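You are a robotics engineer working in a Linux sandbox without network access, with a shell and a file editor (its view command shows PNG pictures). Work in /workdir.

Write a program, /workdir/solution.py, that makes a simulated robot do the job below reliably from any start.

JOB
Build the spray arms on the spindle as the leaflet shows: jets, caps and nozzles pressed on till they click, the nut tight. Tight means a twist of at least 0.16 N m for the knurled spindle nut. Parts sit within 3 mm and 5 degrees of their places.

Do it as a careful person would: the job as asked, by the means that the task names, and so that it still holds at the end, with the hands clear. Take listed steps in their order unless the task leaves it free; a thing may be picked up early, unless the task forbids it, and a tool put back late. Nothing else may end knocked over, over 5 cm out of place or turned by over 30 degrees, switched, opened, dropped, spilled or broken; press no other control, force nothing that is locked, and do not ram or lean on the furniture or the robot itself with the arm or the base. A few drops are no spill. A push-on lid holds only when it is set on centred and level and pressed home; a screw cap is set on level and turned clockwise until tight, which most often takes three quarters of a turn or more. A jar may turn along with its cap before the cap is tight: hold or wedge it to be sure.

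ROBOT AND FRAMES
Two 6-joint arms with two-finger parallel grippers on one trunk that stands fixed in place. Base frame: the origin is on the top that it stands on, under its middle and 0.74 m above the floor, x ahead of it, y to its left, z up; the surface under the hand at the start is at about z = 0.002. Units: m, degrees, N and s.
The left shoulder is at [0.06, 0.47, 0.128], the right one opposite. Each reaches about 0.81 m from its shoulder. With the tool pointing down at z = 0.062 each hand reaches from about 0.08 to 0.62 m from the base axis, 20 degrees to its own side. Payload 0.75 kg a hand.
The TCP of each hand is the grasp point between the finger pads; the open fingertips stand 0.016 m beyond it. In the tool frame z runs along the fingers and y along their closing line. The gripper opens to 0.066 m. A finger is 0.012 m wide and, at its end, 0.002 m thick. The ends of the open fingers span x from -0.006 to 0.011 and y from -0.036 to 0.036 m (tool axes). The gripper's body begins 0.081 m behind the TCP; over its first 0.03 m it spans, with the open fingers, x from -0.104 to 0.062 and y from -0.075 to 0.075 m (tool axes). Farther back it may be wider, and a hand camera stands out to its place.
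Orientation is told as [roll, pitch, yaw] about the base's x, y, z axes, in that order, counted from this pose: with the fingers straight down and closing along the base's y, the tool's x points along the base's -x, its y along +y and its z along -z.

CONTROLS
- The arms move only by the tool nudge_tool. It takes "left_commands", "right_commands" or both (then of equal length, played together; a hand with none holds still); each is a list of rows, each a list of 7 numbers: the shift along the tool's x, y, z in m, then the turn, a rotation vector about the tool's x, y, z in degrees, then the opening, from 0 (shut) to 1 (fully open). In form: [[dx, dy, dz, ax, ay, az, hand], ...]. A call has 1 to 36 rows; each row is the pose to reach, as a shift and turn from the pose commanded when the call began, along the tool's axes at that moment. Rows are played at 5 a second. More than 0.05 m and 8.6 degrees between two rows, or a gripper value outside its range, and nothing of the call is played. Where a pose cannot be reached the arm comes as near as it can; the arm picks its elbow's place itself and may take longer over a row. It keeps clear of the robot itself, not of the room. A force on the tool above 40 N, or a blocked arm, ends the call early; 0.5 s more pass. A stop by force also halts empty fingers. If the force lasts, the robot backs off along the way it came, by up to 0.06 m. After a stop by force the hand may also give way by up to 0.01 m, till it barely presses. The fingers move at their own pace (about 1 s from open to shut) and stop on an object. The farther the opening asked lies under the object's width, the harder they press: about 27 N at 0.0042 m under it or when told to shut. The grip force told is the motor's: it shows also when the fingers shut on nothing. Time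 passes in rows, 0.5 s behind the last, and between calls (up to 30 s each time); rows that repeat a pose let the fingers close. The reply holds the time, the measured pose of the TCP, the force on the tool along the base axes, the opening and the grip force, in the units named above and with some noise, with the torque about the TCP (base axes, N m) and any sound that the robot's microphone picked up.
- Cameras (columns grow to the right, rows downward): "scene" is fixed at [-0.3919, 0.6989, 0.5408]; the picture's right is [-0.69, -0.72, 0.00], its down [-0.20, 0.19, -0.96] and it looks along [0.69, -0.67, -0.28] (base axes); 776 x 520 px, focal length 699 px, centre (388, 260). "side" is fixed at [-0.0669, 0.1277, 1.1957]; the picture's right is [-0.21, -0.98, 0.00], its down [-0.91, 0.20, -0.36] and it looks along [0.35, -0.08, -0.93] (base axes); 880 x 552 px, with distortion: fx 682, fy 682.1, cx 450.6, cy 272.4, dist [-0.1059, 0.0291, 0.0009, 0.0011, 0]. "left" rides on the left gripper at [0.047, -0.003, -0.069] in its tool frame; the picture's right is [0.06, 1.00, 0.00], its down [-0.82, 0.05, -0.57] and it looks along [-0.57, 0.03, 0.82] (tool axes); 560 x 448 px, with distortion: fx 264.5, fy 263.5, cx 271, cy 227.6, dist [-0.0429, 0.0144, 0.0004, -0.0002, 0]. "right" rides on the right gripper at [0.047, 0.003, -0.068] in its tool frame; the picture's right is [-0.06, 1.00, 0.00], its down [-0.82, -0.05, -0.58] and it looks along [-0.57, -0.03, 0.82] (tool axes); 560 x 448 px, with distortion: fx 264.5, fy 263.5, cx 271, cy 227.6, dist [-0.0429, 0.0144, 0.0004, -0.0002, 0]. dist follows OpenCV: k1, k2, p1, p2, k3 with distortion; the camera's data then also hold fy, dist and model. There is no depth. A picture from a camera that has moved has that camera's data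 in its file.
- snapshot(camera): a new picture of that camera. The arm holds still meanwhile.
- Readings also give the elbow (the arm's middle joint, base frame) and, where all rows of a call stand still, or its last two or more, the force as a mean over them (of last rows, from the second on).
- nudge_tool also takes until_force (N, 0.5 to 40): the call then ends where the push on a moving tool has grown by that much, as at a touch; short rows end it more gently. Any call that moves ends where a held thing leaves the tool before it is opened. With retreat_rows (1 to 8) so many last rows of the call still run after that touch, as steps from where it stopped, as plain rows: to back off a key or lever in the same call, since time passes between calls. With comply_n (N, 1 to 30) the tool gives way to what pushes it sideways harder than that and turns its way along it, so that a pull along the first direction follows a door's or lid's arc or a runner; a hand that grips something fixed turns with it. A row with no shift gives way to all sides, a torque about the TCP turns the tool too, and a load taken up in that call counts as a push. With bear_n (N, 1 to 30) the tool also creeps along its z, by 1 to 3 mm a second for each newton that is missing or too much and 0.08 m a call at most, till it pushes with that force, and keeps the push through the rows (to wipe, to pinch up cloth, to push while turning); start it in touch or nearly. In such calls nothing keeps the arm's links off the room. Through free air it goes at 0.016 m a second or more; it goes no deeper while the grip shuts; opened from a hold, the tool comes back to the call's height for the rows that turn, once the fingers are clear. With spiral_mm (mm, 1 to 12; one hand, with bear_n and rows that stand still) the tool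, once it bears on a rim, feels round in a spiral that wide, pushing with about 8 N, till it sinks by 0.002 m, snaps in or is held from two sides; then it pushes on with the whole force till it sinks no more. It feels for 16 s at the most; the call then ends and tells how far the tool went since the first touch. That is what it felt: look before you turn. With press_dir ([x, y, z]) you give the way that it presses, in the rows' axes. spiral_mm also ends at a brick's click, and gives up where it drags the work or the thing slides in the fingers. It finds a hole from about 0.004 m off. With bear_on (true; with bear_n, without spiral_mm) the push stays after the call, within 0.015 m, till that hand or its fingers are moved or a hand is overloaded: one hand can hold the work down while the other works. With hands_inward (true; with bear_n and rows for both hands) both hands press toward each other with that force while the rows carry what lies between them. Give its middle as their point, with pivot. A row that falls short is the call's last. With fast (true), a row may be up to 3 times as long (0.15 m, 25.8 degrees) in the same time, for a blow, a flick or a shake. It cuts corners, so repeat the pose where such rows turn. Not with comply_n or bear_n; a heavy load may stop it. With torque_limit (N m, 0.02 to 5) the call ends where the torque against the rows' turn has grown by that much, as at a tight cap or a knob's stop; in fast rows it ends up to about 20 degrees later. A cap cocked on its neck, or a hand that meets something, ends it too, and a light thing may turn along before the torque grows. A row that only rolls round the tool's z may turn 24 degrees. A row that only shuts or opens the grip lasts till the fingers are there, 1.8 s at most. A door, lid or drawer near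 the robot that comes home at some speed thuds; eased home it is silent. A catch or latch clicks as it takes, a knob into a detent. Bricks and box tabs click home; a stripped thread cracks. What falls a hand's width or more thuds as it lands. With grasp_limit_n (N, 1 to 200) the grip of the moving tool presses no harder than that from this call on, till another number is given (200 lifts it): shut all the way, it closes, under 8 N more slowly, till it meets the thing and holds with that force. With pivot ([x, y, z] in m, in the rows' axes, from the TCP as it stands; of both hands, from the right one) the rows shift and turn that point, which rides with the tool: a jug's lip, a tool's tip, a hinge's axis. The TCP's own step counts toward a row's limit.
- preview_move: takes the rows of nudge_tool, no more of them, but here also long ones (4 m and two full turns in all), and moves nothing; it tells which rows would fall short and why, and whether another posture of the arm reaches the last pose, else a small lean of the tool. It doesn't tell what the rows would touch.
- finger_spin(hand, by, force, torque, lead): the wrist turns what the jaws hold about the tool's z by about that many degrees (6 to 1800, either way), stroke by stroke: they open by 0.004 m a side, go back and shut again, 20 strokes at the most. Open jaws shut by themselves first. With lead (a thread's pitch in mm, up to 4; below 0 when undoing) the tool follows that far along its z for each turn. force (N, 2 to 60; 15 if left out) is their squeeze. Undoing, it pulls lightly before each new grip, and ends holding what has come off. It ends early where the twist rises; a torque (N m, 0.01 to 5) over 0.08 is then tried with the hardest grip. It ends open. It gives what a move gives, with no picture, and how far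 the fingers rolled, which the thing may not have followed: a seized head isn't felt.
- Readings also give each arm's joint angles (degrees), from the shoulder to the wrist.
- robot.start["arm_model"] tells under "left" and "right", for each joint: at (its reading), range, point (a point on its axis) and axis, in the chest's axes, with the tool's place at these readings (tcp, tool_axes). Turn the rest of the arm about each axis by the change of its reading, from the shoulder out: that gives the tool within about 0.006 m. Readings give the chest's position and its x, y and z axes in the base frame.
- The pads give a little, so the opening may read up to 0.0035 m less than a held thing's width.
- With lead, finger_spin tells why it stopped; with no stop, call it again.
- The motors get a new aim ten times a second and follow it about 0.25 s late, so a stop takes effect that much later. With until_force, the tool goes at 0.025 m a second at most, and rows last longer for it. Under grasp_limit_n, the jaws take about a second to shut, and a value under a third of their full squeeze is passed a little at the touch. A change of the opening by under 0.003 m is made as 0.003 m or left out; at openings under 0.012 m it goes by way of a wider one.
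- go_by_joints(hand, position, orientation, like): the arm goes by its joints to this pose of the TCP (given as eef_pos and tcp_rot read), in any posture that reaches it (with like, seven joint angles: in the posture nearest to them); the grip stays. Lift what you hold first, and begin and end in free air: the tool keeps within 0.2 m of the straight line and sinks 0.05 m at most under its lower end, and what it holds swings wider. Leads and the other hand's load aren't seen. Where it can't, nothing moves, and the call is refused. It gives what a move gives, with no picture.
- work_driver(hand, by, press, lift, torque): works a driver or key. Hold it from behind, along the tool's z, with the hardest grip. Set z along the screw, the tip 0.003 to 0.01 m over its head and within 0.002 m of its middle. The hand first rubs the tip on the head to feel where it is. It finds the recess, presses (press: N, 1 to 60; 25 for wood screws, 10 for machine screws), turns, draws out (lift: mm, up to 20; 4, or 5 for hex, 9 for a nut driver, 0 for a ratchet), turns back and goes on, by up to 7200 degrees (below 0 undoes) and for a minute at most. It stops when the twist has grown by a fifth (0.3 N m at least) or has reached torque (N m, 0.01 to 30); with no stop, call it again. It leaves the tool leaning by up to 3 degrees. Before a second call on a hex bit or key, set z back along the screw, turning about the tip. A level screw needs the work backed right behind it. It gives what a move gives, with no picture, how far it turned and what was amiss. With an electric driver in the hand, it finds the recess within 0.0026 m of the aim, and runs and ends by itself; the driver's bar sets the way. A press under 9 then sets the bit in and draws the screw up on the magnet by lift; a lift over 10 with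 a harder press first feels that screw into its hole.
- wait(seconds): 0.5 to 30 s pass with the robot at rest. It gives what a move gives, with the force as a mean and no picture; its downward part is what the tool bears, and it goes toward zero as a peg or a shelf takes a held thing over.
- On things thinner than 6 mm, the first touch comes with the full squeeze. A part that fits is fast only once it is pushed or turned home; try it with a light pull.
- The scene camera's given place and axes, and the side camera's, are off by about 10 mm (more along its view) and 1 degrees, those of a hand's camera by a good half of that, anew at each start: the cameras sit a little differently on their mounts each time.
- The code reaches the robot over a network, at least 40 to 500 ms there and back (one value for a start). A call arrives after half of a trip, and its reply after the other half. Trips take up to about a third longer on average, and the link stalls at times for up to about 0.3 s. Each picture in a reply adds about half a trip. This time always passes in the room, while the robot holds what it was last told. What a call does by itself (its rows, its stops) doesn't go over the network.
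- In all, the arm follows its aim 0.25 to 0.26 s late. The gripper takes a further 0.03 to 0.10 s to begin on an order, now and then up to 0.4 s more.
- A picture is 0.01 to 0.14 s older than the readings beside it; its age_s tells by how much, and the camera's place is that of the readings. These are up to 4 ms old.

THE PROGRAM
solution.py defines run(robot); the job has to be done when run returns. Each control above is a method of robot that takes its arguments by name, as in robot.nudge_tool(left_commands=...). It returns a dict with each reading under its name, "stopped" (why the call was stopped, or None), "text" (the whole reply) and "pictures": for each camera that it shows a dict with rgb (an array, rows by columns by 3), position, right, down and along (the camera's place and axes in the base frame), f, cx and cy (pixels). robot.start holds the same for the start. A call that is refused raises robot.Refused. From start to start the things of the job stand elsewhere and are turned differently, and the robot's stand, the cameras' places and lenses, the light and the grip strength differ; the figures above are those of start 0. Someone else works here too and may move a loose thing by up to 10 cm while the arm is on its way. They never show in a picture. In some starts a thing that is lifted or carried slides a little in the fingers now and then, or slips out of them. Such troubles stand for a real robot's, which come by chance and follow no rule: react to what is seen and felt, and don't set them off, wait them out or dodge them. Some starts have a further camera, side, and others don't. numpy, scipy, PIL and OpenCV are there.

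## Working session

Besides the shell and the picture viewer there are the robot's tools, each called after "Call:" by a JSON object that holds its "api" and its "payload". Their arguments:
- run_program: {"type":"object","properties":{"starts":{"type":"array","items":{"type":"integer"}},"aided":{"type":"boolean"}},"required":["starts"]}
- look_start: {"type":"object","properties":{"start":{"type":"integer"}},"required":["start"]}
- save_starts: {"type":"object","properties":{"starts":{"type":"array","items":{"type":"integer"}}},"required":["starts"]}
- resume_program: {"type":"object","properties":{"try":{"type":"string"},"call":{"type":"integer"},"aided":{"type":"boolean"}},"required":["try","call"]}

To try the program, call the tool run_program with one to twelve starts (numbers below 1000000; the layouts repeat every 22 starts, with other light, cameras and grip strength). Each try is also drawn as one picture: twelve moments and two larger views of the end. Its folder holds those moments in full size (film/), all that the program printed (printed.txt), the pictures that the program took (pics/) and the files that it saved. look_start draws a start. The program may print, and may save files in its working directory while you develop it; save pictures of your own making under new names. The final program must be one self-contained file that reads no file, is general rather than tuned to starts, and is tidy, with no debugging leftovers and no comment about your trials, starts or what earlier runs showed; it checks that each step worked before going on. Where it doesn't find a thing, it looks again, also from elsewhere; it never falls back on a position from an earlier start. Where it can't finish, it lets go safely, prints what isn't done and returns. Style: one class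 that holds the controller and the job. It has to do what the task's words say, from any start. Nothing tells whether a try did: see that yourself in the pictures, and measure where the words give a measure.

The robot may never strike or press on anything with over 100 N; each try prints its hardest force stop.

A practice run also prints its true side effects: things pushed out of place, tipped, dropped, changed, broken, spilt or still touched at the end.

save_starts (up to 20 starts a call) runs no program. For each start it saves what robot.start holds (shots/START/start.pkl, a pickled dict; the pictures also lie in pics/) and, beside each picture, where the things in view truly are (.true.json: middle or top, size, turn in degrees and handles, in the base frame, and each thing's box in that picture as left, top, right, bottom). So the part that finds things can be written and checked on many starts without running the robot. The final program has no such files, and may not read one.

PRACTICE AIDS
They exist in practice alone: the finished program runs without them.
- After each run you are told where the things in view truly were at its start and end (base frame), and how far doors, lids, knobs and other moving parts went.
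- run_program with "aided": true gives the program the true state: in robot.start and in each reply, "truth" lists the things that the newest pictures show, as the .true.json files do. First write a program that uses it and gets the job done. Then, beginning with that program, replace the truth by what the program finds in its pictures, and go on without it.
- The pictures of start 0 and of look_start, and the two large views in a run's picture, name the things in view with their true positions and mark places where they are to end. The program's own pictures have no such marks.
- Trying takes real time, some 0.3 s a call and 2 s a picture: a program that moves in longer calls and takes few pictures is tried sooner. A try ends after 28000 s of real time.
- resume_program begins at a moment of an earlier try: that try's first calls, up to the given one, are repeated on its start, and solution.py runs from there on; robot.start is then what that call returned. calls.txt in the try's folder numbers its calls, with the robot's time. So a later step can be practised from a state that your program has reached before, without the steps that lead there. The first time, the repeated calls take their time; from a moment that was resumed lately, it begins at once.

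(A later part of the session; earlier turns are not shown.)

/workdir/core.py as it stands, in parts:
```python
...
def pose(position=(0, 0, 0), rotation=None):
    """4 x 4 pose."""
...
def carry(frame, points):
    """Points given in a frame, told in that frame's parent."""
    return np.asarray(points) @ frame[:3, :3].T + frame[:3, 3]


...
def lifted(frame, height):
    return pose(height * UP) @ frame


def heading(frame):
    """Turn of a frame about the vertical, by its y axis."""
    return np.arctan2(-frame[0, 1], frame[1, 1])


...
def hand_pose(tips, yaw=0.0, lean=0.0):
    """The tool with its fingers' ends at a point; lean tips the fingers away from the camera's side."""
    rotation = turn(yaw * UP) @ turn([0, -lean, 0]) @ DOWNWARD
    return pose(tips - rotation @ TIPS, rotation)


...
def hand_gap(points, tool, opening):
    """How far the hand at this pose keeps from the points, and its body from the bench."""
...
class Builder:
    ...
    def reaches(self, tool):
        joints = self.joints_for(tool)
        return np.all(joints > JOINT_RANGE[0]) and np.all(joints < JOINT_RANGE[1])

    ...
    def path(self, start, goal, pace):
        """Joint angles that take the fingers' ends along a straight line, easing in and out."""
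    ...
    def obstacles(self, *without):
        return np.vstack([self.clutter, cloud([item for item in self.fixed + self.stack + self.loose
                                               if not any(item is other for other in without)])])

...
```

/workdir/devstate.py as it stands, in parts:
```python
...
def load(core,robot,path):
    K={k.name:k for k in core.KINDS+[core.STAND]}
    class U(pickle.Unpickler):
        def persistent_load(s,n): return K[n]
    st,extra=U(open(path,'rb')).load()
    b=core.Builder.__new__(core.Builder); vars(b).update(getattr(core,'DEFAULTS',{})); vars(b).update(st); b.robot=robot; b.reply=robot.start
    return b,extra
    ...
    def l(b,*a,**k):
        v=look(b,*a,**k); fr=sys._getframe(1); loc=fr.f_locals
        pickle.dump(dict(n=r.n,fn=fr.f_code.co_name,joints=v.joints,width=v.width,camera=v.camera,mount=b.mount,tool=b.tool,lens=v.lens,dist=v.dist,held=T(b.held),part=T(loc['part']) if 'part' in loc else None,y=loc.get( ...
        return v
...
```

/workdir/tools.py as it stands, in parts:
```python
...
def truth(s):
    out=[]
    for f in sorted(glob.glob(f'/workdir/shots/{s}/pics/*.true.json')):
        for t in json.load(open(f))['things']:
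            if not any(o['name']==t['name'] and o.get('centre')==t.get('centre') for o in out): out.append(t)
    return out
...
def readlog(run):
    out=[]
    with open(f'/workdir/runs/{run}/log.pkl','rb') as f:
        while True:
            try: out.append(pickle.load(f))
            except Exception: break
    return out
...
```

```bash
cd /workdir && cat devsol.py devlog.py devstate.py exp.py; cat tools.py | head -80; ls runs | tail -30; df -h . | tail -1; nproc; free -g
```

```text
import sys; sys.path.insert(0,'/workdir')
import importlib, core, devstate, json, pickle
from devlog import Logged
def run(robot):
    importlib.reload(core); importlib.reload(devstate)
    r=Logged(robot); core.ROBOT=r; core.LOG=open('debug.txt','w'); devstate.trace(core,r)
    if robot.start['clock']>0:
        import exp; importlib.reload(exp); return exp.go(core,r)
    devstate.hook(core,r,'states'); core.run(r)
import pickle
class Logged:
    """wraps robot, logs all calls"""
    def __init__(s,robot):
        s.r=robot; s.start=robot.start; s.Refused=robot.Refused; s.f=open('log.pkl','wb'); s.n=0
        s._put('start',{},robot.start)
    def _put(s,name,kw,r):
        r={k:v for k,v in r.items()}
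        if r.get('pictures'):
            import cv2
            P={}
            for c,p in r['pictures'].items():
                P[c]={k:v for k,v in p.items() if k!='rgb'}
                P[c]['png']=cv2.imencode('.png',p['rgb'][:,:,::-1],[cv2.IMWRITE_PNG_COMPRESSION,1])[1].tobytes()
            r['pictures']=P
        pickle.dump((s.n,name,kw,r),s.f); s.f.flush(); s.n+=1
    def __getattr__(s,name):
        fn=getattr(s.r,name)
        def call(**kw):
            try: r=fn(**kw)
            except s.Refused as e:
                s._put(name,kw,{'refused':str(e)}); raise
            s._put(name,kw,r); return r
        return call
import pickle,io
def dump(core,b,path,**extra):
    names={id(k):k.name for k in core.KINDS+[core.STAND]}
    class P(pickle.Pickler):
        def persistent_id(s,o): return names.get(id(o))
    st={k:v for k,v in vars(b).items() if k not in('robot','reply')}
    with open(path,'wb') as f: P(f).dump((st,extra))
def load(core,robot,path):
    K={k.name:k for k in core.KINDS+[core.STAND]}
    class U(pickle.Unpickler):
        def persistent_load(s,n): return K[n]
    st,extra=U(open(path,'rb')).load()
    b=core.Builder.__new__(core.Builder); vars(b).update(getattr(core,'DEFAULTS',{})); vars(b).update(st); b.robot=robot; b.reply=robot.start
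    return b,extra
def hook(core,r,folder):
    """dump the state at each step's start"""
    import os; os.makedirs(folder,exist_ok=True)
    att=core.Builder.attempt; count=[0]
    def attempt(b,step,*a,**k):
        dump(core,b,f'{folder}/{count[0]:02d}_{r.n-1}.pkl',step=count[0]); count[0]+=1
        return att(b,step,*a,**k)
    core.Builder.attempt=attempt; return count
def trace(core,r):
    """record every play and look"""
    import sys
    f=open('trace.pkl','wb'); g=open('looks.pkl','wb'); play,look=core.Builder.play,core.Builder.look
    def p(b,*a,**k):
        try: return play(b,*a,**k)
        finally: pickle.dump(dict(n=r.n-1,fn=sys._getframe(1).f_code.co_name,aim=b.aim,joints=b.joints,band=b.friction_band(b.joints),tips=b.tips,force=b.reply['right_ft_force']),f); f.flush()
    def T(p): return None if p is None else (p.kind.name,p.place.copy(),dict((y,k.name) for y,k in p.fittings.items()))
    def l(b,*a,**k):
        v=look(b,*a,**k); fr=sys._getframe(1); loc=fr.f_locals
        pickle.dump(dict(n=r.n,fn=fr.f_code.co_name,joints=v.joints,width=v.width,camera=v.camera,mount=b.mount,tool=b.tool,lens=v.lens,dist=v.dist,held=T(b.held),part=T(loc['part']) if 'part' in loc else None,y=loc.get('y'),stack=[T(p) for p in b.stack],stand=b.stand and b.stand.place,cal=(b.base,b.offsets,b.flex)),g); g.flush()
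        return v
    core.Builder.play,core.Builder.look=p,l
def stream(path):
    out=[]
    with open(path,'rb') as f:
        while True:
            try: x=pickle.load(f)
            except Exception: return out
            out+=x if isinstance(x,list) else [x]
import numpy as np, devstate
def tr(c,b,kind):
    T=b.reply.get('truth',[]); t=[t for t in T if t['name']=='rinse arm']
    return 'y%s t%s'%(t[0]['yaw'],t[0]['tilt']) if t else ''
def capture(c,b,arm_kind,y,yaw,offsets,sag=2):
    MM,DEG,UP,carry,pose,turn=c.MM,c.DEG,c.UP,c.carry,c.pose,c.turn
    arm,kind=b.mounted(arm_kind),arm_kind.fittings[y]
    if not b.held: b.fetch(kind)
    def frame():
        out=arm.place[:3,1]*np.sign(y); R=turn((c.wrapped(c.heading(arm.place),np.pi/2)+yaw*DEG)*UP)
        return out,R@[-1,0,0],turn(np.cross(UP,out)*sag*DEG)@R
    stub=carry(arm.place,[0,y,arm_kind.stub_top]); z0=stub[2]; O,X,R=frame()
    b.travel(b.holding_at(pose(stub+25*MM*UP-25*MM*X,R)))
    for k,(do,dx) in enumerate(offsets):
        b.move(b.holding_at(pose(stub+14*MM*UP-25*MM*X,R)),pace=10*MM)
        v=b.look(); b.check_grip(v)
        if not b.sits_straight():
            c.debug('TRY not straight'); b.set_down(); return capture(c,b,arm_kind,y,yaw,offsets[k:],sag)
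        stub=b.find_stub(arm,y,v); zs=stub[2]-z0; stub[2]=z0; yaw0=c.heading(arm.place); O,X,R=frame()
        t=stub+dx*MM*X+do*MM*O
        q=b.joints_for(b.holding_at(pose(t,R))); q[1]+=11*MM/b.slopes(c.TIPS)[2,1]
        b.settle(b.true_pose(q),2*MM)
        p=b.held.place[:3,3]; b.slacken(); log=[]
        def rec(tag=''):
            e=carry(b.tool,p)-stub
            log.append(tag+'(%.1f %.1f %.1f|%.2f %s)'%(e@O/MM,e@X/MM,e[2]/MM,(b.aim[1]-b.joints[1]-b.friction_band(b.joints)[1,1])/DEG,tr(c,b,kind)))
            return e
        b.trim(p,t,.45*MM); m=b.miss(p,stub); log.append('m(%.1f %.1f)'%(-m@O[:2]/MM,-m@X[:2]/MM))
        held=b.sink(carry(b.tool,p)[2]-z0+5*MM); e=rec()
        while not held and e[2]>-11*MM: held=b.sink(2*MM); e=rec()
        if held:
            a=b.aim.copy()
            for amp in(.4,.55):
                b.play([a+amp*DEG*np.r_[0,0,0,np.cos(w),np.sin(w),0] for w in np.arange(9)*60*DEG]+[a]); e=rec('W')
                if e[2]<-(4.5*MM+.035*abs(y)): break
        v=b.look(); b.check_grip(v); pl=b.track(arm,v); s=carry(b.tool,b.held.place[:3,3])-carry(pl,[0,y,arm_kind.stub_top])
        c.debug('TRY',y/MM,do,dx,'zs',zs/MM,' '.join(log),'SEEN',[s@O/MM,s@X/MM,s[2]/MM],'turn',(c.heading(pl)-yaw0)/DEG,'pivot',b.held.place[0,2]/DEG)
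        if k>=len(offsets)-3 and held and b.sits_straight() and e[2]<-(1.5*MM+.035*abs(y)):
            ck=b.bear_till_click(); c.debug('TRY pressed',ck[0],tr(c,b,kind))
            if ck[0]:
                b.let_go(7*MM); f={**arm.fittings,y:kind}
                vars(arm).update(vars(c.thing(arm_kind,arm.place,c.fitted_shape(arm_kind,f))),fittings=f)
                b.move(c.lifted(b.tool,25*MM),pace=12*MM); b.look(); return
        b.move(c.lifted(b.tool,20*MM),pace=6*MM)
def go(c,r):
    b,e=devstate.load(c,r,'/workdir/runs/025_start8/states/15_833.pkl')
    for y,yaw in((-100,90),(100,90),(-55,-90),(55,-90)):
        capture(c,b,c.RINSE_ARM,y*c.MM,yaw,[(.4,0),(1.3,0),(-.5,0),(.4,.9),(.4,-.9)]+[(.4,0)]*3)
import numpy as np, cv2, pickle, json, glob
from PIL import Image
def load(s): return pickle.load(open(f'/workdir/shots/{s}/start.pkl','rb'))
def truth(s):
    out=[]
    for f in sorted(glob.glob(f'/workdir/shots/{s}/pics/*.true.json')):
        for t in json.load(open(f))['things']:
            if not any(o['name']==t['name'] and o.get('centre')==t.get('centre') for o in out): out.append(t)
    return out
def crop(src,box,scale,dst):
    im=Image.open(src).convert('RGB').crop(box)
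    im=im.resize((int(im.width*scale),int(im.height*scale)),Image.LANCZOS); im.save(dst)
def sheet(files,cols,dst,scale=1.0,labels=None):
    ims=[cv2.imread(f) if isinstance(f,str) else f for f in files]
    ims=[cv2.resize(i,None,fx=scale,fy=scale,interpolation=cv2.INTER_AREA if scale<1 else cv2.INTER_CUBIC) for i in ims]
    h=max(i.shape[0] for i in ims); w=max(i.shape[1] for i in ims)
    rows=(len(ims)+cols-1)//cols
    S=np.zeros((rows*h,cols*w,3),np.uint8)
    for k,i in enumerate(ims):
        r,c=divmod(k,cols); S[r*h:r*h+i.shape[0],c*w:c*w+i.shape[1]]=i
        if labels: cv2.putText(S,str(labels[k]),(c*w+4,r*h+16),cv2.FONT_HERSHEY_SIMPLEX,0.55,(0,255,255),2)
    cv2.imwrite(dst,S)
def readlog(run):
    out=[]
    with open(f'/workdir/runs/{run}/log.pkl','rb') as f:
        while True:
            try: out.append(pickle.load(f))
            except Exception: break
    return out
def rgb(p): return cv2.imdecode(np.frombuffer(p['png'],np.uint8),1)[:,:,::-1].copy()
022_start16
022_start2
022_start21
022_start5
022_start7
022_start8
023_start2
023_start7
023_start8
024_start2
025_start15
025_start2
025_start5
025_start8
026_start15
027_start15
028_start8
029_start8
030_start8
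031_start8
032_start23
032_start25
032_start26
032_start27
032_start29
032_start32
032_start34
032_start35
032_start37
032_start43
/dev/vda        252G  6.0G   76G   8% /
2
               total        used        free      shared  buff/cache   available
Mem:               3           0           3           0           0           3
Swap:              0           0           0
```

```bash
cd /workdir && grep -n "TROUBLE\|STOP\|RELAX" runs/032_start*/debug.txt | head -80; sed -n 1,60p runs/032_start35/debug.txt
```

```text
runs/032_start23/debug.txt:58:171 TROUBLE the fingers missed the wash arm
runs/032_start23/debug.txt:106:293 TROUBLE the flushing cap has shifted in the fingers
runs/032_start23/debug.txt:279:580 TROUBLE the spacer sleeve is no longer where it was
runs/032_start25/debug.txt:95:265 TROUBLE the hand does not get to its place
runs/032_start25/debug.txt:255:547 TROUBLE the wash jet is no longer where it was
runs/032_start25/debug.txt:348:763 TROUBLE the rinse nozzle has shifted in the fingers
runs/032_start26/debug.txt:119:327 TROUBLE the hand does not get to its place
runs/032_start27/debug.txt:177:405 TROUBLE the hand does not get to its place
runs/032_start27/debug.txt:503:958 TROUBLE the rinse nozzle has shifted in the fingers
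runs/032_start32/debug.txt:93:276 TROUBLE the flushing cap has shifted in the fingers
runs/032_start32/debug.txt:122:328 TROUBLE the flushing cap is no longer where it was
runs/032_start32/debug.txt:458:975 STOP stopped in row 3 (right hand): the force on the tool passed its limit at 40 N (the readings are from after the stop); the commanded pose is now the measured one [-0.30 1.30 1.70]
runs/032_start35/debug.txt:41:132 TROUBLE the bearing ring is no longer where it was
runs/032_start35/debug.txt:63:210 TROUBLE the wash arm has slipped out of the fingers
runs/032_start35/debug.txt:64:390 TROUBLE no wash arm is to be seen
runs/032_start35/debug.txt:65:570 TROUBLE no wash arm is to be seen
runs/032_start35/debug.txt:66:750 TROUBLE no wash arm is to be seen
runs/032_start35/debug.txt:67:930 TROUBLE no wash arm is to be seen
runs/032_start35/debug.txt:68:1110 TROUBLE no wash arm is to be seen
runs/032_start35/debug.txt:69:1290 TROUBLE no wash arm is to be seen
runs/032_start35/debug.txt:70:1470 TROUBLE no wash arm is to be seen
runs/032_start37/debug.txt:333:691 TROUBLE the rinse nozzle has shifted in the fingers
80 found wash arm 0.87 (500.0 -73.0 0.1 yaw -1.3 tilt 0.2)
80 found rinse arm 0.78 (471.7 -377.1 -0.9 yaw -18.1 tilt 0.3)
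80 found bearing ring 0.93 (315.6 -500.9 -0.6 yaw -0.0 tilt 0.9)
80 found bearing ring 0.92 (182.7 -221.6 -2.5 yaw 0.0 tilt 0.7)
80 found thrust washer 0.95 (359.0 -444.9 -0.1 yaw 0.0 tilt 0.8)
80 found spindle nut 0.83 (213.3 -524.2 -0.9 yaw 0.0 tilt 0.4)
80 found spacer sleeve 0.92 (268.3 -77.3 -0.2 yaw -0.0 tilt 0.9)
80 found flushing cap 0.91 (437.2 -217.1 -0.2 yaw 0.0 tilt 0.3)
80 found flushing cap 0.90 (437.3 -3.7 -0.3 yaw 0.0 tilt 0.1)
80 found drive jet 0.95 (327.5 -65.6 0.9 yaw 0.0 tilt 0.7)
80 found drive jet 0.93 (102.1 -318.5 -1.5 yaw -0.0 tilt 0.4)
80 found wash jet 0.97 (454.1 45.6 0.0 yaw 0.0 tilt 0.2)
80 found wash jet 0.96 (296.2 -345.7 -0.1 yaw -0.0 tilt 0.5)
80 found wash jet 0.95 (255.9 -356.2 0.2 yaw -0.0 tilt 0.3)
80 found wash jet 0.95 (322.7 42.3 0.5 yaw 0.0 tilt 0.2)
80 found rinse nozzle 0.98 (422.7 -89.5 0.1 yaw -0.0 tilt 0.6)
80 found rinse nozzle 0.97 (251.7 -251.2 -0.4 yaw 0.0 tilt 0.3)
80 found rinse nozzle 0.96 (220.7 -310.8 -1.6 yaw -0.0 tilt 0.2)
80 found rinse nozzle 0.93 (383.2 -542.4 -0.2 yaw -0.0 tilt 1.0)
80 stand (353.8 -238.0 0.0 yaw -1.2 tilt 0.0) [0.00 0.26 -0.38 -3.65 -2.02 3.65] [53.95 5.75 -63.96] []
80 pick drive jet (327.5 -65.6 0.9 yaw 0.0 tilt 0.7) -20.00 0.00 32.80
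84   seen 0.92 (327.5 -65.7 1.6 yaw -0.0 tilt 0.1)
87   seen 0.96 (327.0 -65.5 2.0 yaw -0.0 tilt 0.2)
94   seen 0.96 (327.3 -65.5 1.2 yaw -0.0 tilt 0.1)
94   at grip [-1.00 0.65 0.84]
97   gripped 0.91 [2.84 0.33 24.30] [-0.56 0.09 -57.29] [-0.45 -0.37 -0.23]
100   held 0.97 [2.90 0.35 24.27] [-0.74 0.13 -57.29] 15.60
100 set down (262.0 -136.0 0.5 yaw -0.0 tilt 0.1) (264.6 -136.4 24.8 yaw -0.0 tilt 179.3)
107   left 0.93 (261.9 -137.1 1.0 yaw -0.1 tilt 0.2)
107 pick rinse nozzle (251.7 -251.2 -0.4 yaw 0.0 tilt 0.3) -20.00 0.00 30.00
110   seen 0.94 (251.9 -250.6 -0.1 yaw -0.0 tilt 1.0)
113   seen 0.89 (251.9 -250.2 0.7 yaw 0.0 tilt 0.7)
116   seen 0.96 (251.4 -249.8 1.5 yaw 0.0 tilt 0.0)
116   at grip [0.00 -0.68 -0.15]
119   gripped 0.98 [4.43 0.45 19.71] [-0.32 -0.00 -57.29] [0.16 -0.25 0.06]
122   held 0.96 [4.42 0.46 19.71] [-0.34 0.02 -57.29] 13.30
122 set down (412.0 -430.0 0.5 yaw -0.0 tilt 0.0) (416.3 -430.5 20.2 yaw -0.0 tilt 179.7)
129   left 0.93 (412.3 -430.6 0.1 yaw -0.0 tilt 0.5)
129 pick bearing ring (182.7 -221.6 -2.5 yaw 0.0 tilt 0.7) 0.00 0.00 49.80
132   seen 0.00 (176.7 -229.6 -2.5 yaw 0.0 tilt 0.7)
132 TROUBLE the bearing ring is no longer where it was
156 found bearing ring 0.86 (128.6 -202.5 -1.6 yaw 0.0 tilt 1.4)
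156 pick bearing ring (128.6 -202.5 -1.6 yaw 0.0 tilt 1.4) 0.00 0.00 49.80
160   seen 0.95 (128.6 -201.6 -1.1 yaw 0.0 tilt 0.4)
163   seen 0.92 (128.6 -201.5 -0.7 yaw 0.0 tilt 0.5)
167   seen 0.90 (128.6 -201.4 -0.8 yaw 0.0 tilt 0.3)
167   at grip [0.40 0.01 -1.10]
170   gripped 0.96 [4.39 0.42 18.88] [-0.22 0.03 -57.30] [0.10 -0.28 0.09]
173   held 0.96 [4.35 0.43 18.99] [-0.34 0.00 -57.29] 32.00
176   held 0.88 [4.40 0.46 18.85] [-0.27 -0.07 -57.30] 32.00
181   held 0.94 [4.37 0.45 18.82] [-0.14 -0.07 -57.30] 32.00
183   down [-0.27 -1.66 -0.47] [1.20 0.60 4.70]
184   down [-0.02 0.50 -1.37] [1.00 0.50 3.60]
185   down [-0.65 0.33 -0.01] [1.00 1.10 4.50]
189   on spindle 0.81 [0.22 0.02 0.34] -1.21
189 pick wash arm (500.0 -73.0 0.1 yaw -1.3 tilt 0.2) -1.29 10.00 59.60
192   seen 0.73 (500.3 -72.7 0.2 yaw -1.2 tilt 0.1)
195   seen 0.63 (500.2 -72.8 0.2 yaw -1.3 tilt 0.1)
203   seen 0.67 (500.1 -72.7 0.3 yaw -1.2 tilt 0.2)
203   at grip [0.29 0.17 0.04]
```

```bash
cd /workdir && sed -n 60,64p runs/032_start35/debug.txt; cat tmp/zoom.py; cat tmp/tr.py; python - <<'E'
import tools
L=tools.readlog('032_start35')
for n,name,kw,r in L[200:213]:
    print(n,name,len(kw.get('right_commands',[])),r.get('clock'),r.get('right_eef_pos'),r.get('right_gripper_width'),r.get('right_gripper_force'),r.get('right_ft_force'),r.get('stopped'),[l for l in r.get('text','').splitlines() if l.startswith('heard')])
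E
grep -h "pick wash arm" -A7 runs/032_start*/debug.txt | grep "pick wash\|gripped\|held"
```

```text
203   at grip [0.29 0.17 0.04]
206   gripped 0.64 [8.50 0.39 36.83] [-9.87 0.05 -56.44] [-0.12 -0.31 -0.32]
209   held 0.59 [8.46 0.35 36.83] [-9.83 0.09 -56.45] 43.20
210 TROUBLE the wash arm has slipped out of the fingers
390 TROUBLE no wash arm is to be seen
import sys; sys.path.insert(0,'/workdir')
from tools import *
run=sys.argv[1]; L=readlog(run); ims=[]; lab=[]
for n in map(int,sys.argv[2:]):
    while not L[n][3].get('pictures'): n-=1
    im=rgb(L[n][3]['pictures']['right'])[:,:,::-1]
    ims.append(im[150:270,215:335]); lab.append(n)
sheet(ims,4,'tmp/o.png',3.5,lab)
import sys; sys.path.insert(0,'/workdir')
import devstate, numpy as np, tools
run,a,b=sys.argv[1],int(sys.argv[2]),int(sys.argv[3])
T=devstate.stream(f'/workdir/runs/{run}/trace.pkl'); L=tools.readlog(run)
for t in T:
    if a<=t['n']<=b:
        r=L[t['n']][3]; tr=[x for x in r.get('truth',[]) if x['name']=='rinse arm']
        print(t['n'],t['fn'],np.round(t['tips']*1000,1),np.round(np.degrees(t['aim']-t['joints']),2),t['force'],r['clock'],[(x['yaw'],x['tilt']) for x in tr])
200 nudge_tool 1 265.3 [0.4889, -0.0687, 0.0392] 0.0598 0.1 [18.8, 19.0, -0.7] None []
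201 wait 0 266.4 [0.4889, -0.0687, 0.0394] 0.0598 0.0 [18.4, 17.4, -1.3] None []
202 snapshot 0 None None None None None None []
203 nudge_tool 1 268.4 [0.489, -0.0686, 0.0399] 0.0432 33.2 [8.6, 8.8, -0.3] None []
204 wait 0 269.4 [0.489, -0.0685, 0.0401] 0.0432 32.9 [8.0, 7.9, -0.2] None []
205 snapshot 0 None None None None None None []
206 nudge_tool 3 270.9 [0.4889, -0.0691, 0.0743] 0.0432 33.3 [2.4, 1.0, -7.1] None []
207 wait 0 272.0 [0.4891, -0.0689, 0.0751] 0.0432 32.0 [2.4, 2.1, -6.7] None []
208 snapshot 0 None None None None None None []
209 nudge_tool 19 274.7 [0.458, -0.0979, 0.2082] 0.0 22.6 [7.8, 7.6, 6.2] stopped in row 7 (right hand): the held thing left the tool; the commanded pose is now the measured one ['heard: thud']
210 go_by_joints 0 275.5 [0.4588, -0.0975, 0.2073] 0.0 23.1 [12.3, 12.5, 6.2] None []
211 nudge_tool 1 276.5 [0.458, -0.0979, 0.2074] 0.0099 0.1 [0.3, -0.7, -2.0] None []
212 nudge_tool 4 277.9 [0.4508, -0.1065, 0.2359] 0.0099 0.1 [-13.2, -13.4, -8.1] None []
155 pick wash arm (473.0 -75.7 0.4 yaw -1.2 tilt 0.2) -1.17 0.00 59.60
195 pick wash arm (473.4 -73.5 0.5 yaw -1.2 tilt 0.2) -1.15 0.00 59.60
217   gripped 0.84 [4.27 0.53 38.45] [0.44 -0.87 -57.29] [-0.24 -0.17 -0.92]
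220   held 0.92 [4.46 0.35 38.04] [0.15 -0.55 -57.29] 43.00
223   held 0.80 [4.28 0.48 38.35] [0.45 -0.80 -57.29] 43.00
186 pick wash arm (482.3 -58.9 -0.5 yaw 0.3 tilt 0.3) 0.27 5.00 59.60
202   gripped 0.64 [5.61 0.27 38.08] [-4.84 0.31 -57.09] [-0.33 -0.43 -0.35]
205   held 0.62 [5.31 0.26 38.00] [-4.15 0.27 -57.14] 43.20
208   held 0.58 [5.26 0.27 37.99] [-4.05 0.28 -57.15] 43.20
238 pick wash arm (466.0 -63.1 0.1 yaw -1.4 tilt 0.2) -1.44 0.00 59.60
253   gripped 0.67 [3.84 0.28 38.31] [-0.31 0.19 -57.29] [0.07 -0.42 -0.22]
256   held 0.66 [3.69 0.28 38.25] [0.07 0.20 -57.30] 43.00
259   held 0.67 [3.64 0.30 38.29] [0.14 0.16 -57.30] 43.00
249 pick wash arm (471.2 -54.3 -0.3 yaw 0.7 tilt 0.3) -179.26 0.00 59.60
263   gripped 0.66 [4.20 -0.03 34.49] [0.37 0.18 -57.29] [-0.53 -0.73 0.15]
266   held 0.64 [4.10 -0.05 34.53] [0.55 0.20 -57.29] 43.50
270   held 0.64 [4.16 -0.04 34.55] [0.41 0.19 -57.29] 43.50
156 pick wash arm (485.9 -62.7 -0.1 yaw -0.1 tilt 0.2) -0.08 5.00 59.60
173   gripped 0.63 [7.13 0.60 38.35] [-5.40 0.02 -57.04] [0.07 -0.10 -0.30]
176   held 0.61 [6.96 0.59 38.28] [-5.01 0.05 -57.08] 43.00
179   held 0.62 [6.93 0.55 38.17] [-4.89 0.15 -57.09] 43.00
187 pick wash arm (480.9 -62.2 0.1 yaw 0.1 tilt 0.2) 0.07 5.00 59.60
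203   gripped 0.65 [6.30 0.33 37.88] [-4.86 0.17 -57.09] [-0.19 -0.37 -0.56]
206   held 0.57 [6.04 0.30 37.71] [-4.23 0.20 -57.14] 43.10
209   held 0.61 [6.13 0.29 37.72] [-4.41 0.24 -57.13] 43.10
179 pick wash arm (488.3 -39.0 -0.1 yaw -1.9 tilt 0.1) -1.93 15.00 59.60
196   gripped 0.62 [9.88 0.13 34.32] [-14.50 -0.07 -55.43] [-0.33 -0.57 -0.09]
199   held 0.56 [9.78 0.16 34.36] [-14.35 -0.11 -55.47] 43.20
202   held 0.56 [9.51 0.29 34.10] [-13.68 -0.37 -55.64] 43.20
189 pick wash arm (500.0 -73.0 0.1 yaw -1.3 tilt 0.2) -1.29 10.00 59.60
206   gripped 0.64 [8.50 0.39 36.83] [-9.87 0.05 -56.44] [-0.12 -0.31 -0.32]
209   held 0.59 [8.46 0.35 36.83] [-9.83 0.09 -56.45] 43.20
180 pick wash arm (490.9 -39.8 0.3 yaw -1.1 tilt 0.2) -1.09 15.00 59.60
197   gripped 0.59 [9.79 0.26 37.18] [-14.64 0.26 -55.39] [-0.33 -0.44 -0.12]
200   held 0.61 [9.59 0.27 37.29] [-14.28 0.29 -55.49] 43.20
203   held 0.62 [9.44 0.27 37.29] [-13.95 0.29 -55.57] 43.20
188 pick wash arm (489.1 -65.6 0.0 yaw -0.4 tilt 0.2) -0.40 5.00 59.60
205   gripped 0.62 [5.31 0.37 37.91] [-3.78 -0.05 -57.17] [0.70 -0.33 -0.46]
208   held 0.58 [5.19 0.34 37.76] [-3.51 0.04 -57.19] 43.10
211   held 0.62 [5.47 0.35 37.80] [-4.18 0.01 -57.14] 43.10
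```

```bash
cd /workdir && ls runs/032_start35 runs/032_start35/pics | head -40; python - <<'E'
import tools,json
for t in tools.truth(35): print(json.dumps(t)[:260])
E
```

```text
runs/032_start35:
calls.txt
debug.txt
film
film.png
log.pkl
looks.pkl
pics
printed.txt
solution.py
states
trace.pkl

runs/032_start35/pics:
000_left.json
000_left.png
000_right.json
000_right.png
000_scene.json
000_scene.png
000_side.json
000_side.png
004_right.json
004_right.png
008_right.json
008_right.png
011_right.json
011_right.png
015_right.json
015_right.png
019_right.json
019_right.png
022_right.json
022_right.png
026_right.json
026_right.png
029_right.json
029_right.png
033_right.json
033_right.png
{"name": "bearing ring", "centre": [0.171, -0.217, 0.006], "size": [0.034, 0.032, 0.012], "yaw": 33.0, "tilt": 0, "foot_top_z": [0.0, 0.012]}
{"name": "wash arm", "centre": [0.485, -0.062, 0.015], "size": [0.324, 0.042, 0.026], "yaw": -90.0, "tilt": 0, "foot_top_z": [0.002, 0.028], "box": [-20, 190, 44, 211]}
{"name": "spacer sleeve", "centre": [0.253, -0.072, 0.013], "size": [0.024, 0.023, 0.022], "yaw": -59.0, "tilt": 0, "foot_top_z": [0.002, 0.024]}
{"name": "bearing ring", "centre": [0.309, -0.493, 0.008], "size": [0.034, 0.032, 0.012], "yaw": -128.0, "tilt": 0, "foot_top_z": [0.002, 0.014]}
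{"name": "rinse arm", "centre": [0.462, -0.366, 0.017], "size": [0.232, 0.034, 0.03], "yaw": 73.0, "tilt": 0, "foot_top_z": [0.002, 0.032]}
{"name": "thrust washer", "centre": [0.351, -0.436, 0.007], "size": [0.03, 0.029, 0.009], "yaw": -10.0, "tilt": 0, "foot_top_z": [0.002, 0.011]}
{"name": "drive jet", "centre": [0.092, -0.316, 0.009], "size": [0.017, 0.017, 0.018], "yaw": 132.0, "tilt": 0, "foot_top_z": [0.0, 0.018]}
{"name": "wash jet", "centre": [0.305, 0.049, 0.011], "size": [0.017, 0.017, 0.018], "yaw": 90.0, "tilt": 0, "foot_top_z": [0.002, 0.02]}
{"name": "wash jet", "centre": [0.436, 0.055, 0.011], "size": [0.017, 0.017, 0.018], "yaw": 131.0, "tilt": 0, "foot_top_z": [0.002, 0.02], "box": [-13, 166, 7, 179]}
{"name": "wash jet", "centre": [0.247, -0.35, 0.011], "size": [0.017, 0.017, 0.018], "yaw": 132.0, "tilt": 0, "foot_top_z": [0.002, 0.02]}
{"name": "wash jet", "centre": [0.287, -0.339, 0.011], "size": [0.017, 0.017, 0.018], "yaw": -134.0, "tilt": 0, "foot_top_z": [0.002, 0.02]}
{"name": "drive jet", "centre": [0.312, -0.059, 0.011], "size": [0.017, 0.017, 0.018], "yaw": -118.0, "tilt": 0, "foot_top_z": [0.002, 0.02]}
{"name": "flushing cap", "centre": [0.425, -0.207, 0.01], "size": [0.022, 0.022, 0.016], "yaw": 177.0, "tilt": 0, "foot_top_z": [0.002, 0.019]}
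{"name": "flushing cap", "centre": [0.421, 0.006, 0.01], "size": [0.022, 0.022, 0.016], "yaw": -163.0, "tilt": 0, "foot_top_z": [0.002, 0.019]}
{"name": "rinse nozzle", "centre": [0.24, -0.245, 0.011], "size": [0.014, 0.014, 0.017], "yaw": -118.0, "tilt": 0, "foot_top_z": [0.002, 0.019]}
{"name": "rinse nozzle", "centre": [0.378, -0.533, 0.011], "size": [0.014, 0.014, 0.017], "yaw": 173.0, "tilt": 0, "foot_top_z": [0.002, 0.019]}
```

```bash
cd /workdir && cat tmp/slides.py; python tmp/slides.py 032 | head -60; python tmp/slides.py 031; python tmp/slides.py 025
```

```text
import sys,re,glob,numpy as np
for f in sorted(glob.glob('/workdir/runs/%s*/debug.txt'%sys.argv[1])):
    out=[]; g=None; name=''; n=0
    for l in open(f):
        w=l.split()
        if len(w)<2: continue
        if w[1]=='pick': name=' '.join(w[2:4]); g=None
        v=[np.array(x.split(),float) for x in re.findall(r'\[([-\d\. ]+)\]',l)]
        if w[1]=='gripped': g=v[:2]; n+=1
        if w[1] in('miss','down'): g=None
        if w[1]=='held' and g is not None:
            d=v[0]-g[0]; a=v[1][0]-g[1][0]
            if np.abs(d).max()>.7 or abs(a)>1.8: out.append('%s %s d%s a%.1f'%(w[0],name,np.round(d,1),a)); g=v[:2]
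    print(f.split('/')[-2],n,'carries;',out)
032_start23 24 carries; ['317 flushing cap d[-0.1 -0.1  0.8] a-0.4', '680 rinse arm d[ 0.7 -0.4 -0.2] a-1.3']
032_start25 28 carries; ['173 bearing ring d[-0.1  0.   1.7] a0.3', '962 rinse nozzle d[-0. -0.  1.] a-0.0', '1079 spindle nut d[ 0.1 -0.1  1.1] a0.0']
032_start26 24 carries; ['667 rinse arm d[0.8 0.  2. ] a-1.1']
032_start27 29 carries; ['209 rinse nozzle d[-0.4  0.  -1.1] a3.0', '985 rinse nozzle d[-0.3 -0.1  1.4] a2.3']
032_start29 24 carries; []
032_start32 28 carries; ['276 flushing cap d[ 0.3  0.1 -1.7] a7.1', '796 rinse arm d[ 0.9  0.  -0. ] a-2.6']
032_start34 25 carries; ['669 rinse arm d[ 0.1 -0.2  5.7] a0.5']
032_start35 4 carries; []
032_start37 25 carries; ['281 flushing cap d[ 1.9 -0.   0.7] a-2.6']
032_start43 26 carries; ['172 bearing ring d[-0.  -0.   3.1] a0.0', '742 rinse arm d[ 0.3 -0.   4.5] a-0.2']
031_start8 25 carries; []
025_start15 0 carries; []
025_start2 0 carries; []
025_start5 0 carries; []
025_start8 0 carries; []
```

View /workdir/runs/032_start35/film.png

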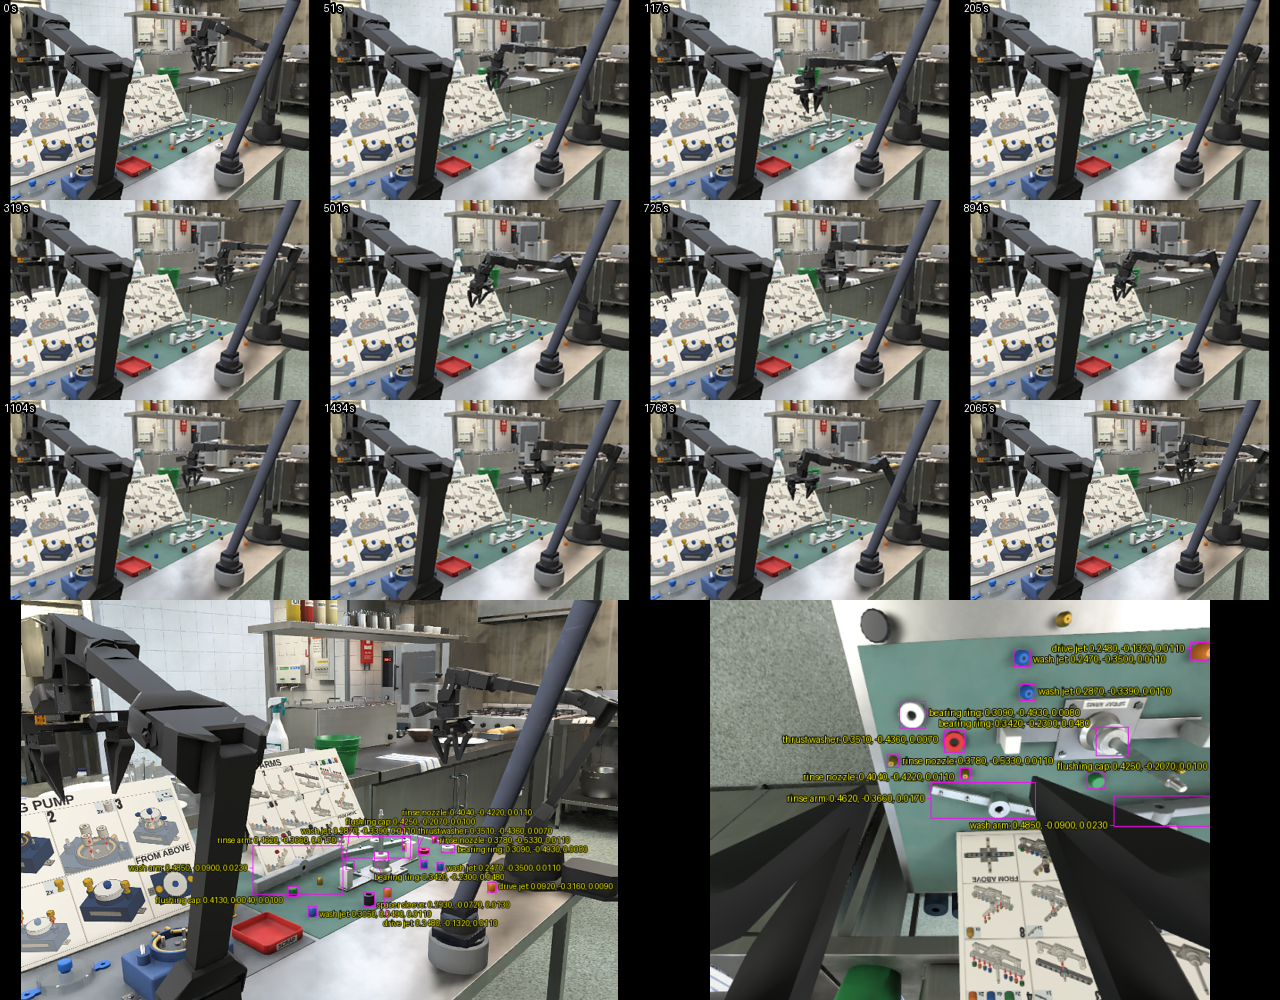

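```bash
cd /workdir && cat > tmp/cw.py <<'E'
import sys,glob; sys.path.insert(0,'/workdir')
import numpy as np, core as c, devstate, tools
from types import SimpleNamespace as N
MM,DEG=c.MM,c.DEG
for s in range(22):
    T=tools.truth(s); print(s,[(t['name'][:5],t['centre'][:2],t['yaw']) for t in T if 'arm' in t['name']], [(t['name'],t['centre']) for t in T if 'leaf' in t['name'] or 'manual' in t['name']])
for d in sorted(glob.glob('/workdir/runs/032_*')):
    b,e=devstate.load(c,N(start=None),glob.glob(d+'/states/03_*')[0])
    for kind in (c.WASH_ARM,c.RINSE_ARM):
        part=[p for p in b.loose if p.kind is kind][0]; pts=b.obstacles(part); out=[]
        for side in (-90,90):
            for lean in (0,5,10,15,20,25,30):
                yaw=c.heading(part.place)+side*DEG
                R=c.hand_pose(c.UP,yaw,lean*DEG)[:3,:3]; tool=c.pose(c.carry(part.place,10*MM*c.UP)-R@c.PADS,R)
                if b.reaches(tool) and b.reaches(c.lifted(tool,45*MM)):
                    out.append((side,lean,round(min(c.hand_gap(pts,c.lifted(tool,h*MM),2*kind.radius+14*MM) for h in (0,15,30,45))/MM,1))); break
        print(d[-7:],kind.name,np.round(part.place[:2,3],3),out)
    print('   leaflet',[ (np.round(f.place[:3,3],3), np.round(f.place[:3,2],2)) for f in b.fixed[1:]])
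E
python tmp/cw.py
```

```text
0 [('wash ', [0.475, -0.066], -91.0), ('rinse', [0.475, -0.368], -92.0)] []
1 [('wash ', [0.477, -0.085], -92.0), ('rinse', [0.493, -0.382], -88.0)] []
2 [('wash ', [0.465, -0.033], -89.0), ('rinse', [0.485, -0.381], -90.0)] []
3 [('wash ', [0.485, -0.062], -90.0), ('rinse', [0.484, -0.358], -91.0)] []
4 [('wash ', [0.467, -0.063], -91.0), ('rinse', [0.471, -0.423], -82.0)] []
5 [('wash ', [0.485, -0.062], -90.0), ('rinse', [0.482, -0.393], -89.0)] []
6 [('wash ', [0.48, -0.034], -88.0), ('rinse', [0.467, -0.365], -100.0)] []
7 [('wash ', [0.485, -0.062], -90.0), ('rinse', [0.485, -0.38], -90.0)] []
8 [('wash ', [0.479, -0.079], -91.0), ('rinse', [0.489, -0.38], -93.0)] []
9 [('wash ', [0.485, -0.062], -90.0), ('rinse', [0.485, -0.38], -90.0)] []
10 [('wash ', [0.485, -0.062], -90.0), ('rinse', [0.462, -0.37], 77.0)] []
11 [('wash ', [0.491, -0.04], -88.0), ('rinse', [0.437, -0.406], -89.0)] []
12 [('wash ', [0.484, -0.035], -92.0), ('rinse', [0.485, -0.38], -90.0)] []
13 [('wash ', [0.485, -0.062], -90.0), ('rinse', [0.462, -0.366], 73.0)] []
14 [('wash ', [0.483, -0.091], -92.0), ('rinse', [0.483, -0.388], -92.0)] []
15 [('wash ', [0.486, -0.032], -90.0), ('rinse', [0.485, -0.38], -90.0)] []
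16 [('wash ', [0.477, -0.051], -97.0), ('rinse', [0.47, -0.36], -89.0)] []
17 [('wash ', [0.458, -0.031], -92.0), ('rinse', [0.485, -0.379], -90.0)] []
18 [('wash ', [0.45, -0.032], -90.0), ('rinse', [0.473, -0.39], -91.0)] []
19 [('wash ', [0.444, -0.03], -86.0), ('rinse', [0.493, -0.357], -86.0)] []
20 [('wash ', [0.478, -0.048], -89.0), ('rinse', [0.488, -0.38], -94.0)] []
21 [('wash ', [0.485, -0.062], -90.0), ('rinse', [0.48, -0.367], -93.0)] []
start23 wash arm [ 0.473 -0.076] [(-90, 0, np.float64(21.0)), (90, 0, np.float64(21.0))]
start23 rinse arm [ 0.494 -0.373] [(-90, 0, np.float64(8.6)), (90, 0, np.float64(8.9))]
   leaflet [(array([ 0.592, -0.257,  0.11 ]), array([-0.87, -0.01,  0.5 ]))]
start25 wash arm [ 0.482 -0.059] [(90, 5, np.float64(16.2))]
start25 rinse arm [ 0.483 -0.355] [(-90, 0, np.float64(17.1)), (90, 0, np.float64(17.1))]
   leaflet [(array([ 0.597, -0.241,  0.118]), array([-0.86,  0.01,  0.5 ]))]
start26 wash arm [ 0.466 -0.063] [(-90, 0, np.float64(31.6)), (90, 0, np.float64(31.7))]
start26 rinse arm [ 0.47  -0.423] [(-90, 0, np.float64(17.1)), (90, 0, np.float64(17.1))]
   leaflet [(array([ 0.592, -0.236,  0.109]), array([-0.86,  0.  ,  0.5 ]))]
start27 wash arm [ 0.471 -0.054] [(-90, 0, np.float64(6.9)), (90, 5, np.float64(6.8))]
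start27 rinse arm [ 0.473 -0.386] [(-90, 0, np.float64(21.2)), (90, 0, np.float64(21.1))]
   leaflet [(array([ 0.58 , -0.261,  0.108]), array([-0.86, -0.04,  0.5 ]))]
start29 wash arm [ 0.486 -0.063] [(90, 5, np.float64(4.4))]
start29 rinse arm [ 0.486 -0.381] [(-90, 0, np.float64(8.1)), (90, 0, np.float64(8.1))]
   leaflet [(array([ 0.585, -0.251,  0.113]), array([-0.87, -0.  ,  0.5 ]))]
start32 wash arm [ 0.481 -0.062] [(-90, 0, np.float64(10.5)), (90, 5, np.float64(10.4))]
start32 rinse arm [ 0.459 -0.37 ] [(-90, 0, np.float64(28.9)), (90, 0, np.float64(27.4))]
   leaflet [(array([ 0.586, -0.263,  0.113]), array([-0.87,  0.  ,  0.5 ]))]
start34 wash arm [ 0.488 -0.039] [(90, 10, np.float64(13.5))]
start34 rinse arm [ 0.487 -0.383] [(-90, 0, np.float64(16.9)), (90, 0, np.float64(16.9))]
   leaflet [(array([ 0.596, -0.254,  0.109]), array([-0.87,  0.  ,  0.5 ]))]
start35 wash arm [ 0.5   -0.073] [(90, 5, np.float64(14.4))]
start35 rinse arm [ 0.472 -0.377] [(-90, 0, np.float64(32.3)), (90, 0, np.float64(30.4))]
   leaflet [(array([ 0.608, -0.273,  0.115]), array([-0.87,  0.02,  0.5 ]))]
start37 wash arm [ 0.491 -0.04 ] [(90, 10, np.float64(12.9))]
start37 rinse arm [ 0.485 -0.387] [(-90, 0, np.float64(16.5)), (90, 0, np.float64(16.5))]
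   leaflet [(array([ 0.595, -0.271,  0.11 ]), array([-0.86,  0.01,  0.5 ]))]
start43 wash arm [ 0.489 -0.066] [(90, 5, np.float64(5.1))]
start43 rinse arm [ 0.483 -0.371] [(-90, 0, np.float64(10.5)), (90, 0, np.float64(10.2))]
   leaflet [(array([ 0.586, -0.257,  0.113]), array([-0.87,  0.01,  0.5 ]))]
```

```bash
cd /workdir && cat tmp/p16.py; grep -h "align" runs/032_start*/debug.txt | awk '{print $3,$5}' | tr '\n' ';'; echo; python - <<'E'
import tools,numpy as np
for s in range(22):
    T=tools.truth(s); far=[(t['name'],t['centre'][:2],round(float(np.hypot(t['centre'][0]-.06,t['centre'][1]+.47)),3)) for t in T if 'arm' not in t['name'] and (np.hypot(t['centre'][0]-.06,t['centre'][1]+.47)>.6 or t['centre'][0]>.5)]
    print(s,len(T),far)
E
ls shots/16/pics shots/38/pics runs/022_start16
```

```text
import sys,pickle; sys.path.insert(0,'/workdir')
from off import *
b=pickle.load(open('tmp/b16.pkl','rb'))
for p in b.loose: p.kind=next(k for k in KINDS if k.name==p.kind.name)
p=[p for p in b.loose if p.place[0,3]>.6][0]
b.loose=[q for q in b.loose if q.kind is not WASH_ARM]
for name,pts in (('all',b.obstacles(p)),('leaf',cloud(b.fixed[1:])),):
  print(name)
  for yaw in range(0,50,10):
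    row=[]
    for lean in (35,40,45,50,55):
        t=b.grip_pose(p,yaw*DEG,lean*DEG); way=[lifted(t,h*MM) for h in (0,15,30,45)]
        row.append('%d%d '%(b.reaches(way[0]),b.reaches(way[-1]))+' '.join('%3.0f'%(hand_gap(pts,s,26*MM)/MM) for s in way))
    print(yaw,' | '.join(row))
print([t for t in truth(16) if 'leaf' in t['name'] or 'jet' in t['name']][:3])
b2,V=views('022_start16',lambda b:None); V=list(V.values())[1:]
for k in ('base','offsets','flex','mount'): setattr(b2,k,getattr(b,k))
V=[b2.placed(v) for v in V]
I=[]
for v in nearest_views(V,p.place[:3,3],4):
    im=cv2.resize(v.rgb[:,:,::-1],None,fx=1.5,fy=1.5)
    uv,ok=project(v,cloud(b.fixed[1:])); 
    for u in uv[ok]: cv2.circle(im,tuple((u*1.5).astype(int)),1,(255,0,255),-1)
    I.append(im)
sheet(I,2,'tmp/a.png')
wash 0.35;rinse -0.03;wash -0.04;rinse 0.16;wash 0.62;rinse -10.58;rinse 0.32;wash -0.36;rinse 0.08;wash 0.52;rinse 0.77;rinse -9.81;rinse 0.30;wash 2.54;wash 0.55;rinse 2.04;rinse 0.23;wash 2.21;wash -0.10;rinse -0.25;rinse 6.85;rinse 0.17;wash -0.56;rinse 1.28;wash 0.04;rinse 2.04;rinse 0.12;
0 16 []
1 16 [('drive jet', [0.348, 0.074], 0.616)]
2 16 []
3 16 []
4 16 []
5 16 [('drive jet', [0.409, 0.033], 0.612)]
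6 16 []
7 16 [('drive jet', [0.379, 0.101], 0.654)]
8 16 []
9 16 []
10 16 [('wash jet', [0.417, 0.123], 0.692), ('flushing cap', [0.413, 0.017], 0.601)]
11 16 [('flushing cap', [0.429, 0.036], 0.626)]
12 16 [('spacer sleeve', [0.398, 0.033], 0.606), ('wash jet', [0.385, 0.132], 0.684), ('flushing cap', [0.424, 0.091], 0.669)]
13 16 [('wash jet', [0.436, 0.055], 0.646)]
14 16 []
15 16 [('thrust washer', [0.551, -0.506], 0.492), ('flushing cap', [0.418, 0.036], 0.62)]
16 16 [('thrust washer', [0.51, -0.51], 0.452), ('drive jet', [0.598, 0.009], 0.72)]
17 16 []
18 16 [('wash jet', [0.314, 0.074], 0.6)]
19 16 [('drive jet', [0.286, 0.091], 0.605)]
20 16 [('drive jet', [0.395, 0.08], 0.644), ('flushing cap', [0.327, 0.073], 0.605)]
21 16 [('wash jet', [0.352, 0.085], 0.627), ('flushing cap', [0.3, 0.095], 0.614), ('rinse nozzle', [0.563, -0.536], 0.507)]
runs/022_start16:
calls.txt
film
film.png
log.pkl
pics
printed.txt
solution.py

shots/16/pics:
000_left.json
000_left.png
000_left.true.json
000_right.json
000_right.png
000_right.true.json
000_scene.json
000_scene.png
000_scene.true.json
000_side.json
000_side.png
000_side.true.json

shots/38/pics:
000_left.json
000_left.png
000_left.true.json
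000_right.json
000_right.png
000_right.true.json
000_scene.json
000_scene.png
000_scene.true.json
000_side.json
000_side.png
000_side.true.json
```

```bash
cd /workdir && python tmp/p16.py && python - <<'E'
import cv2,numpy as np
a=cv2.imread('/workdir/tmp/a.png'); s=cv2.imread('/workdir/shots/16/pics/000_side.png')
s=cv2.resize(s,None,fx=1680/880,fy=1680/880)
cv2.imwrite('/workdir/tmp/b.png',cv2.resize(np.vstack([a[:672],s]),None,fx=.8,fy=.8))
E
```

```text
all
0 00 -11  -8  -6  -4 | 00 -10  -8  -6  -3 | 00  -9  -7  -5  -2 | 00  -8  -7  -4  -2 | 00  -8  -6  -4  -1
10 00 -10 -11 -11  -8 | 00 -10 -10 -10  -7 | 10 -10  -9  -9  -7 | 11 -10  -9  -9  -7 | 11 -11  -9  -8  -8
20 00 -12 -12 -10  -9 | 10 -12 -12 -10  -8 | 11 -12 -11 -10  -8 | 11 -12 -10 -10  -8 | 11 -11 -10 -10  -8
30 00 -19 -14 -12 -10 | 11 -15 -11 -11 -10 | 11 -14 -11 -11 -10 | 11 -12 -11 -11  -9 | 11 -11 -11 -11  -9
40 00 -23 -22 -16 -12 | 11 -23 -19 -15 -10 | 11 -23 -17 -12 -10 | 11 -22 -16 -12 -10 | 01 -21 -17 -12 -10
leaf
0 00 -11  -8  -6  -4 | 00 -10  -8  -6  -3 | 00  -9  -7  -5  -2 | 00  -8  -7  -4  -2 | 00  -8  -6  -4  -1
10 00 -10 -11 -11  -8 | 00 -10 -10 -10  -7 | 10 -10  -9  -9  -7 | 11 -10  -9  -9  -7 | 11 -11  -9  -8  -8
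20 00 -12 -12 -10  -9 | 10 -12 -12 -10  -8 | 11 -12 -11 -10  -8 | 11 -12 -10 -10  -8 | 11 -11 -10 -10  -8
30 00 -19 -14 -12 -10 | 11 -15 -11 -11 -10 | 11 -14 -11 -11 -10 | 11 -12 -11 -11  -9 | 11 -11 -11 -11  -9
40 00 -23 -22 -16 -12 | 11 -23 -19 -15 -10 | 11 -23 -17 -12 -10 | 11 -22 -16 -12 -10 | 01 -21 -17 -12 -10
[{'name': 'drive jet', 'centre': [0.598, 0.009, 0.011], 'size': [0.017, 0.017, 0.018], 'yaw': -167.0, 'tilt': 0, 'foot_top_z': [0.002, 0.02]}, {'name': 'wash jet', 'centre': [0.385, -0.121, 0.011], 'size': [0.017, 0.017, 0.018], 'yaw': -6.0, 'tilt': 0, 'foot_top_z': [0.002, 0.02]}, {'name': 'wash jet', 'centre': [0.361, -0.039, 0.011], 'size': [0.017, 0.017, 0.018], 'yaw': -13.0, 'tilt': 0, 'foot_top_z': [0.002, 0.02]}]Traceback (most recent call last):
  File "/workdir/tmp/p16.py", line 16, in <module>
    b2,V=views('022_start16',lambda b:None); V=list(V.values())[1:]
         ~~~~~^^^^^^^^^^^^^^^^^^^^^^^^^^^^^
  File "/workdir/off.py", line 15, in views
    if r.get('pictures') and 'right' in r['pictures'] and (only is None or n in only): R.cur=r; V[n]=b.look(); V[n].n=n; V[n].tool=b.tool
                                                                                                     ~~~~~~^^
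  File "/workdir/core.py", line 939, in look
    self.note(self.robot.wait(seconds=0.5))
              ^^^^^^^^^^^^^^^
AttributeError: 'Replay' object has no attribute 'wait'
```

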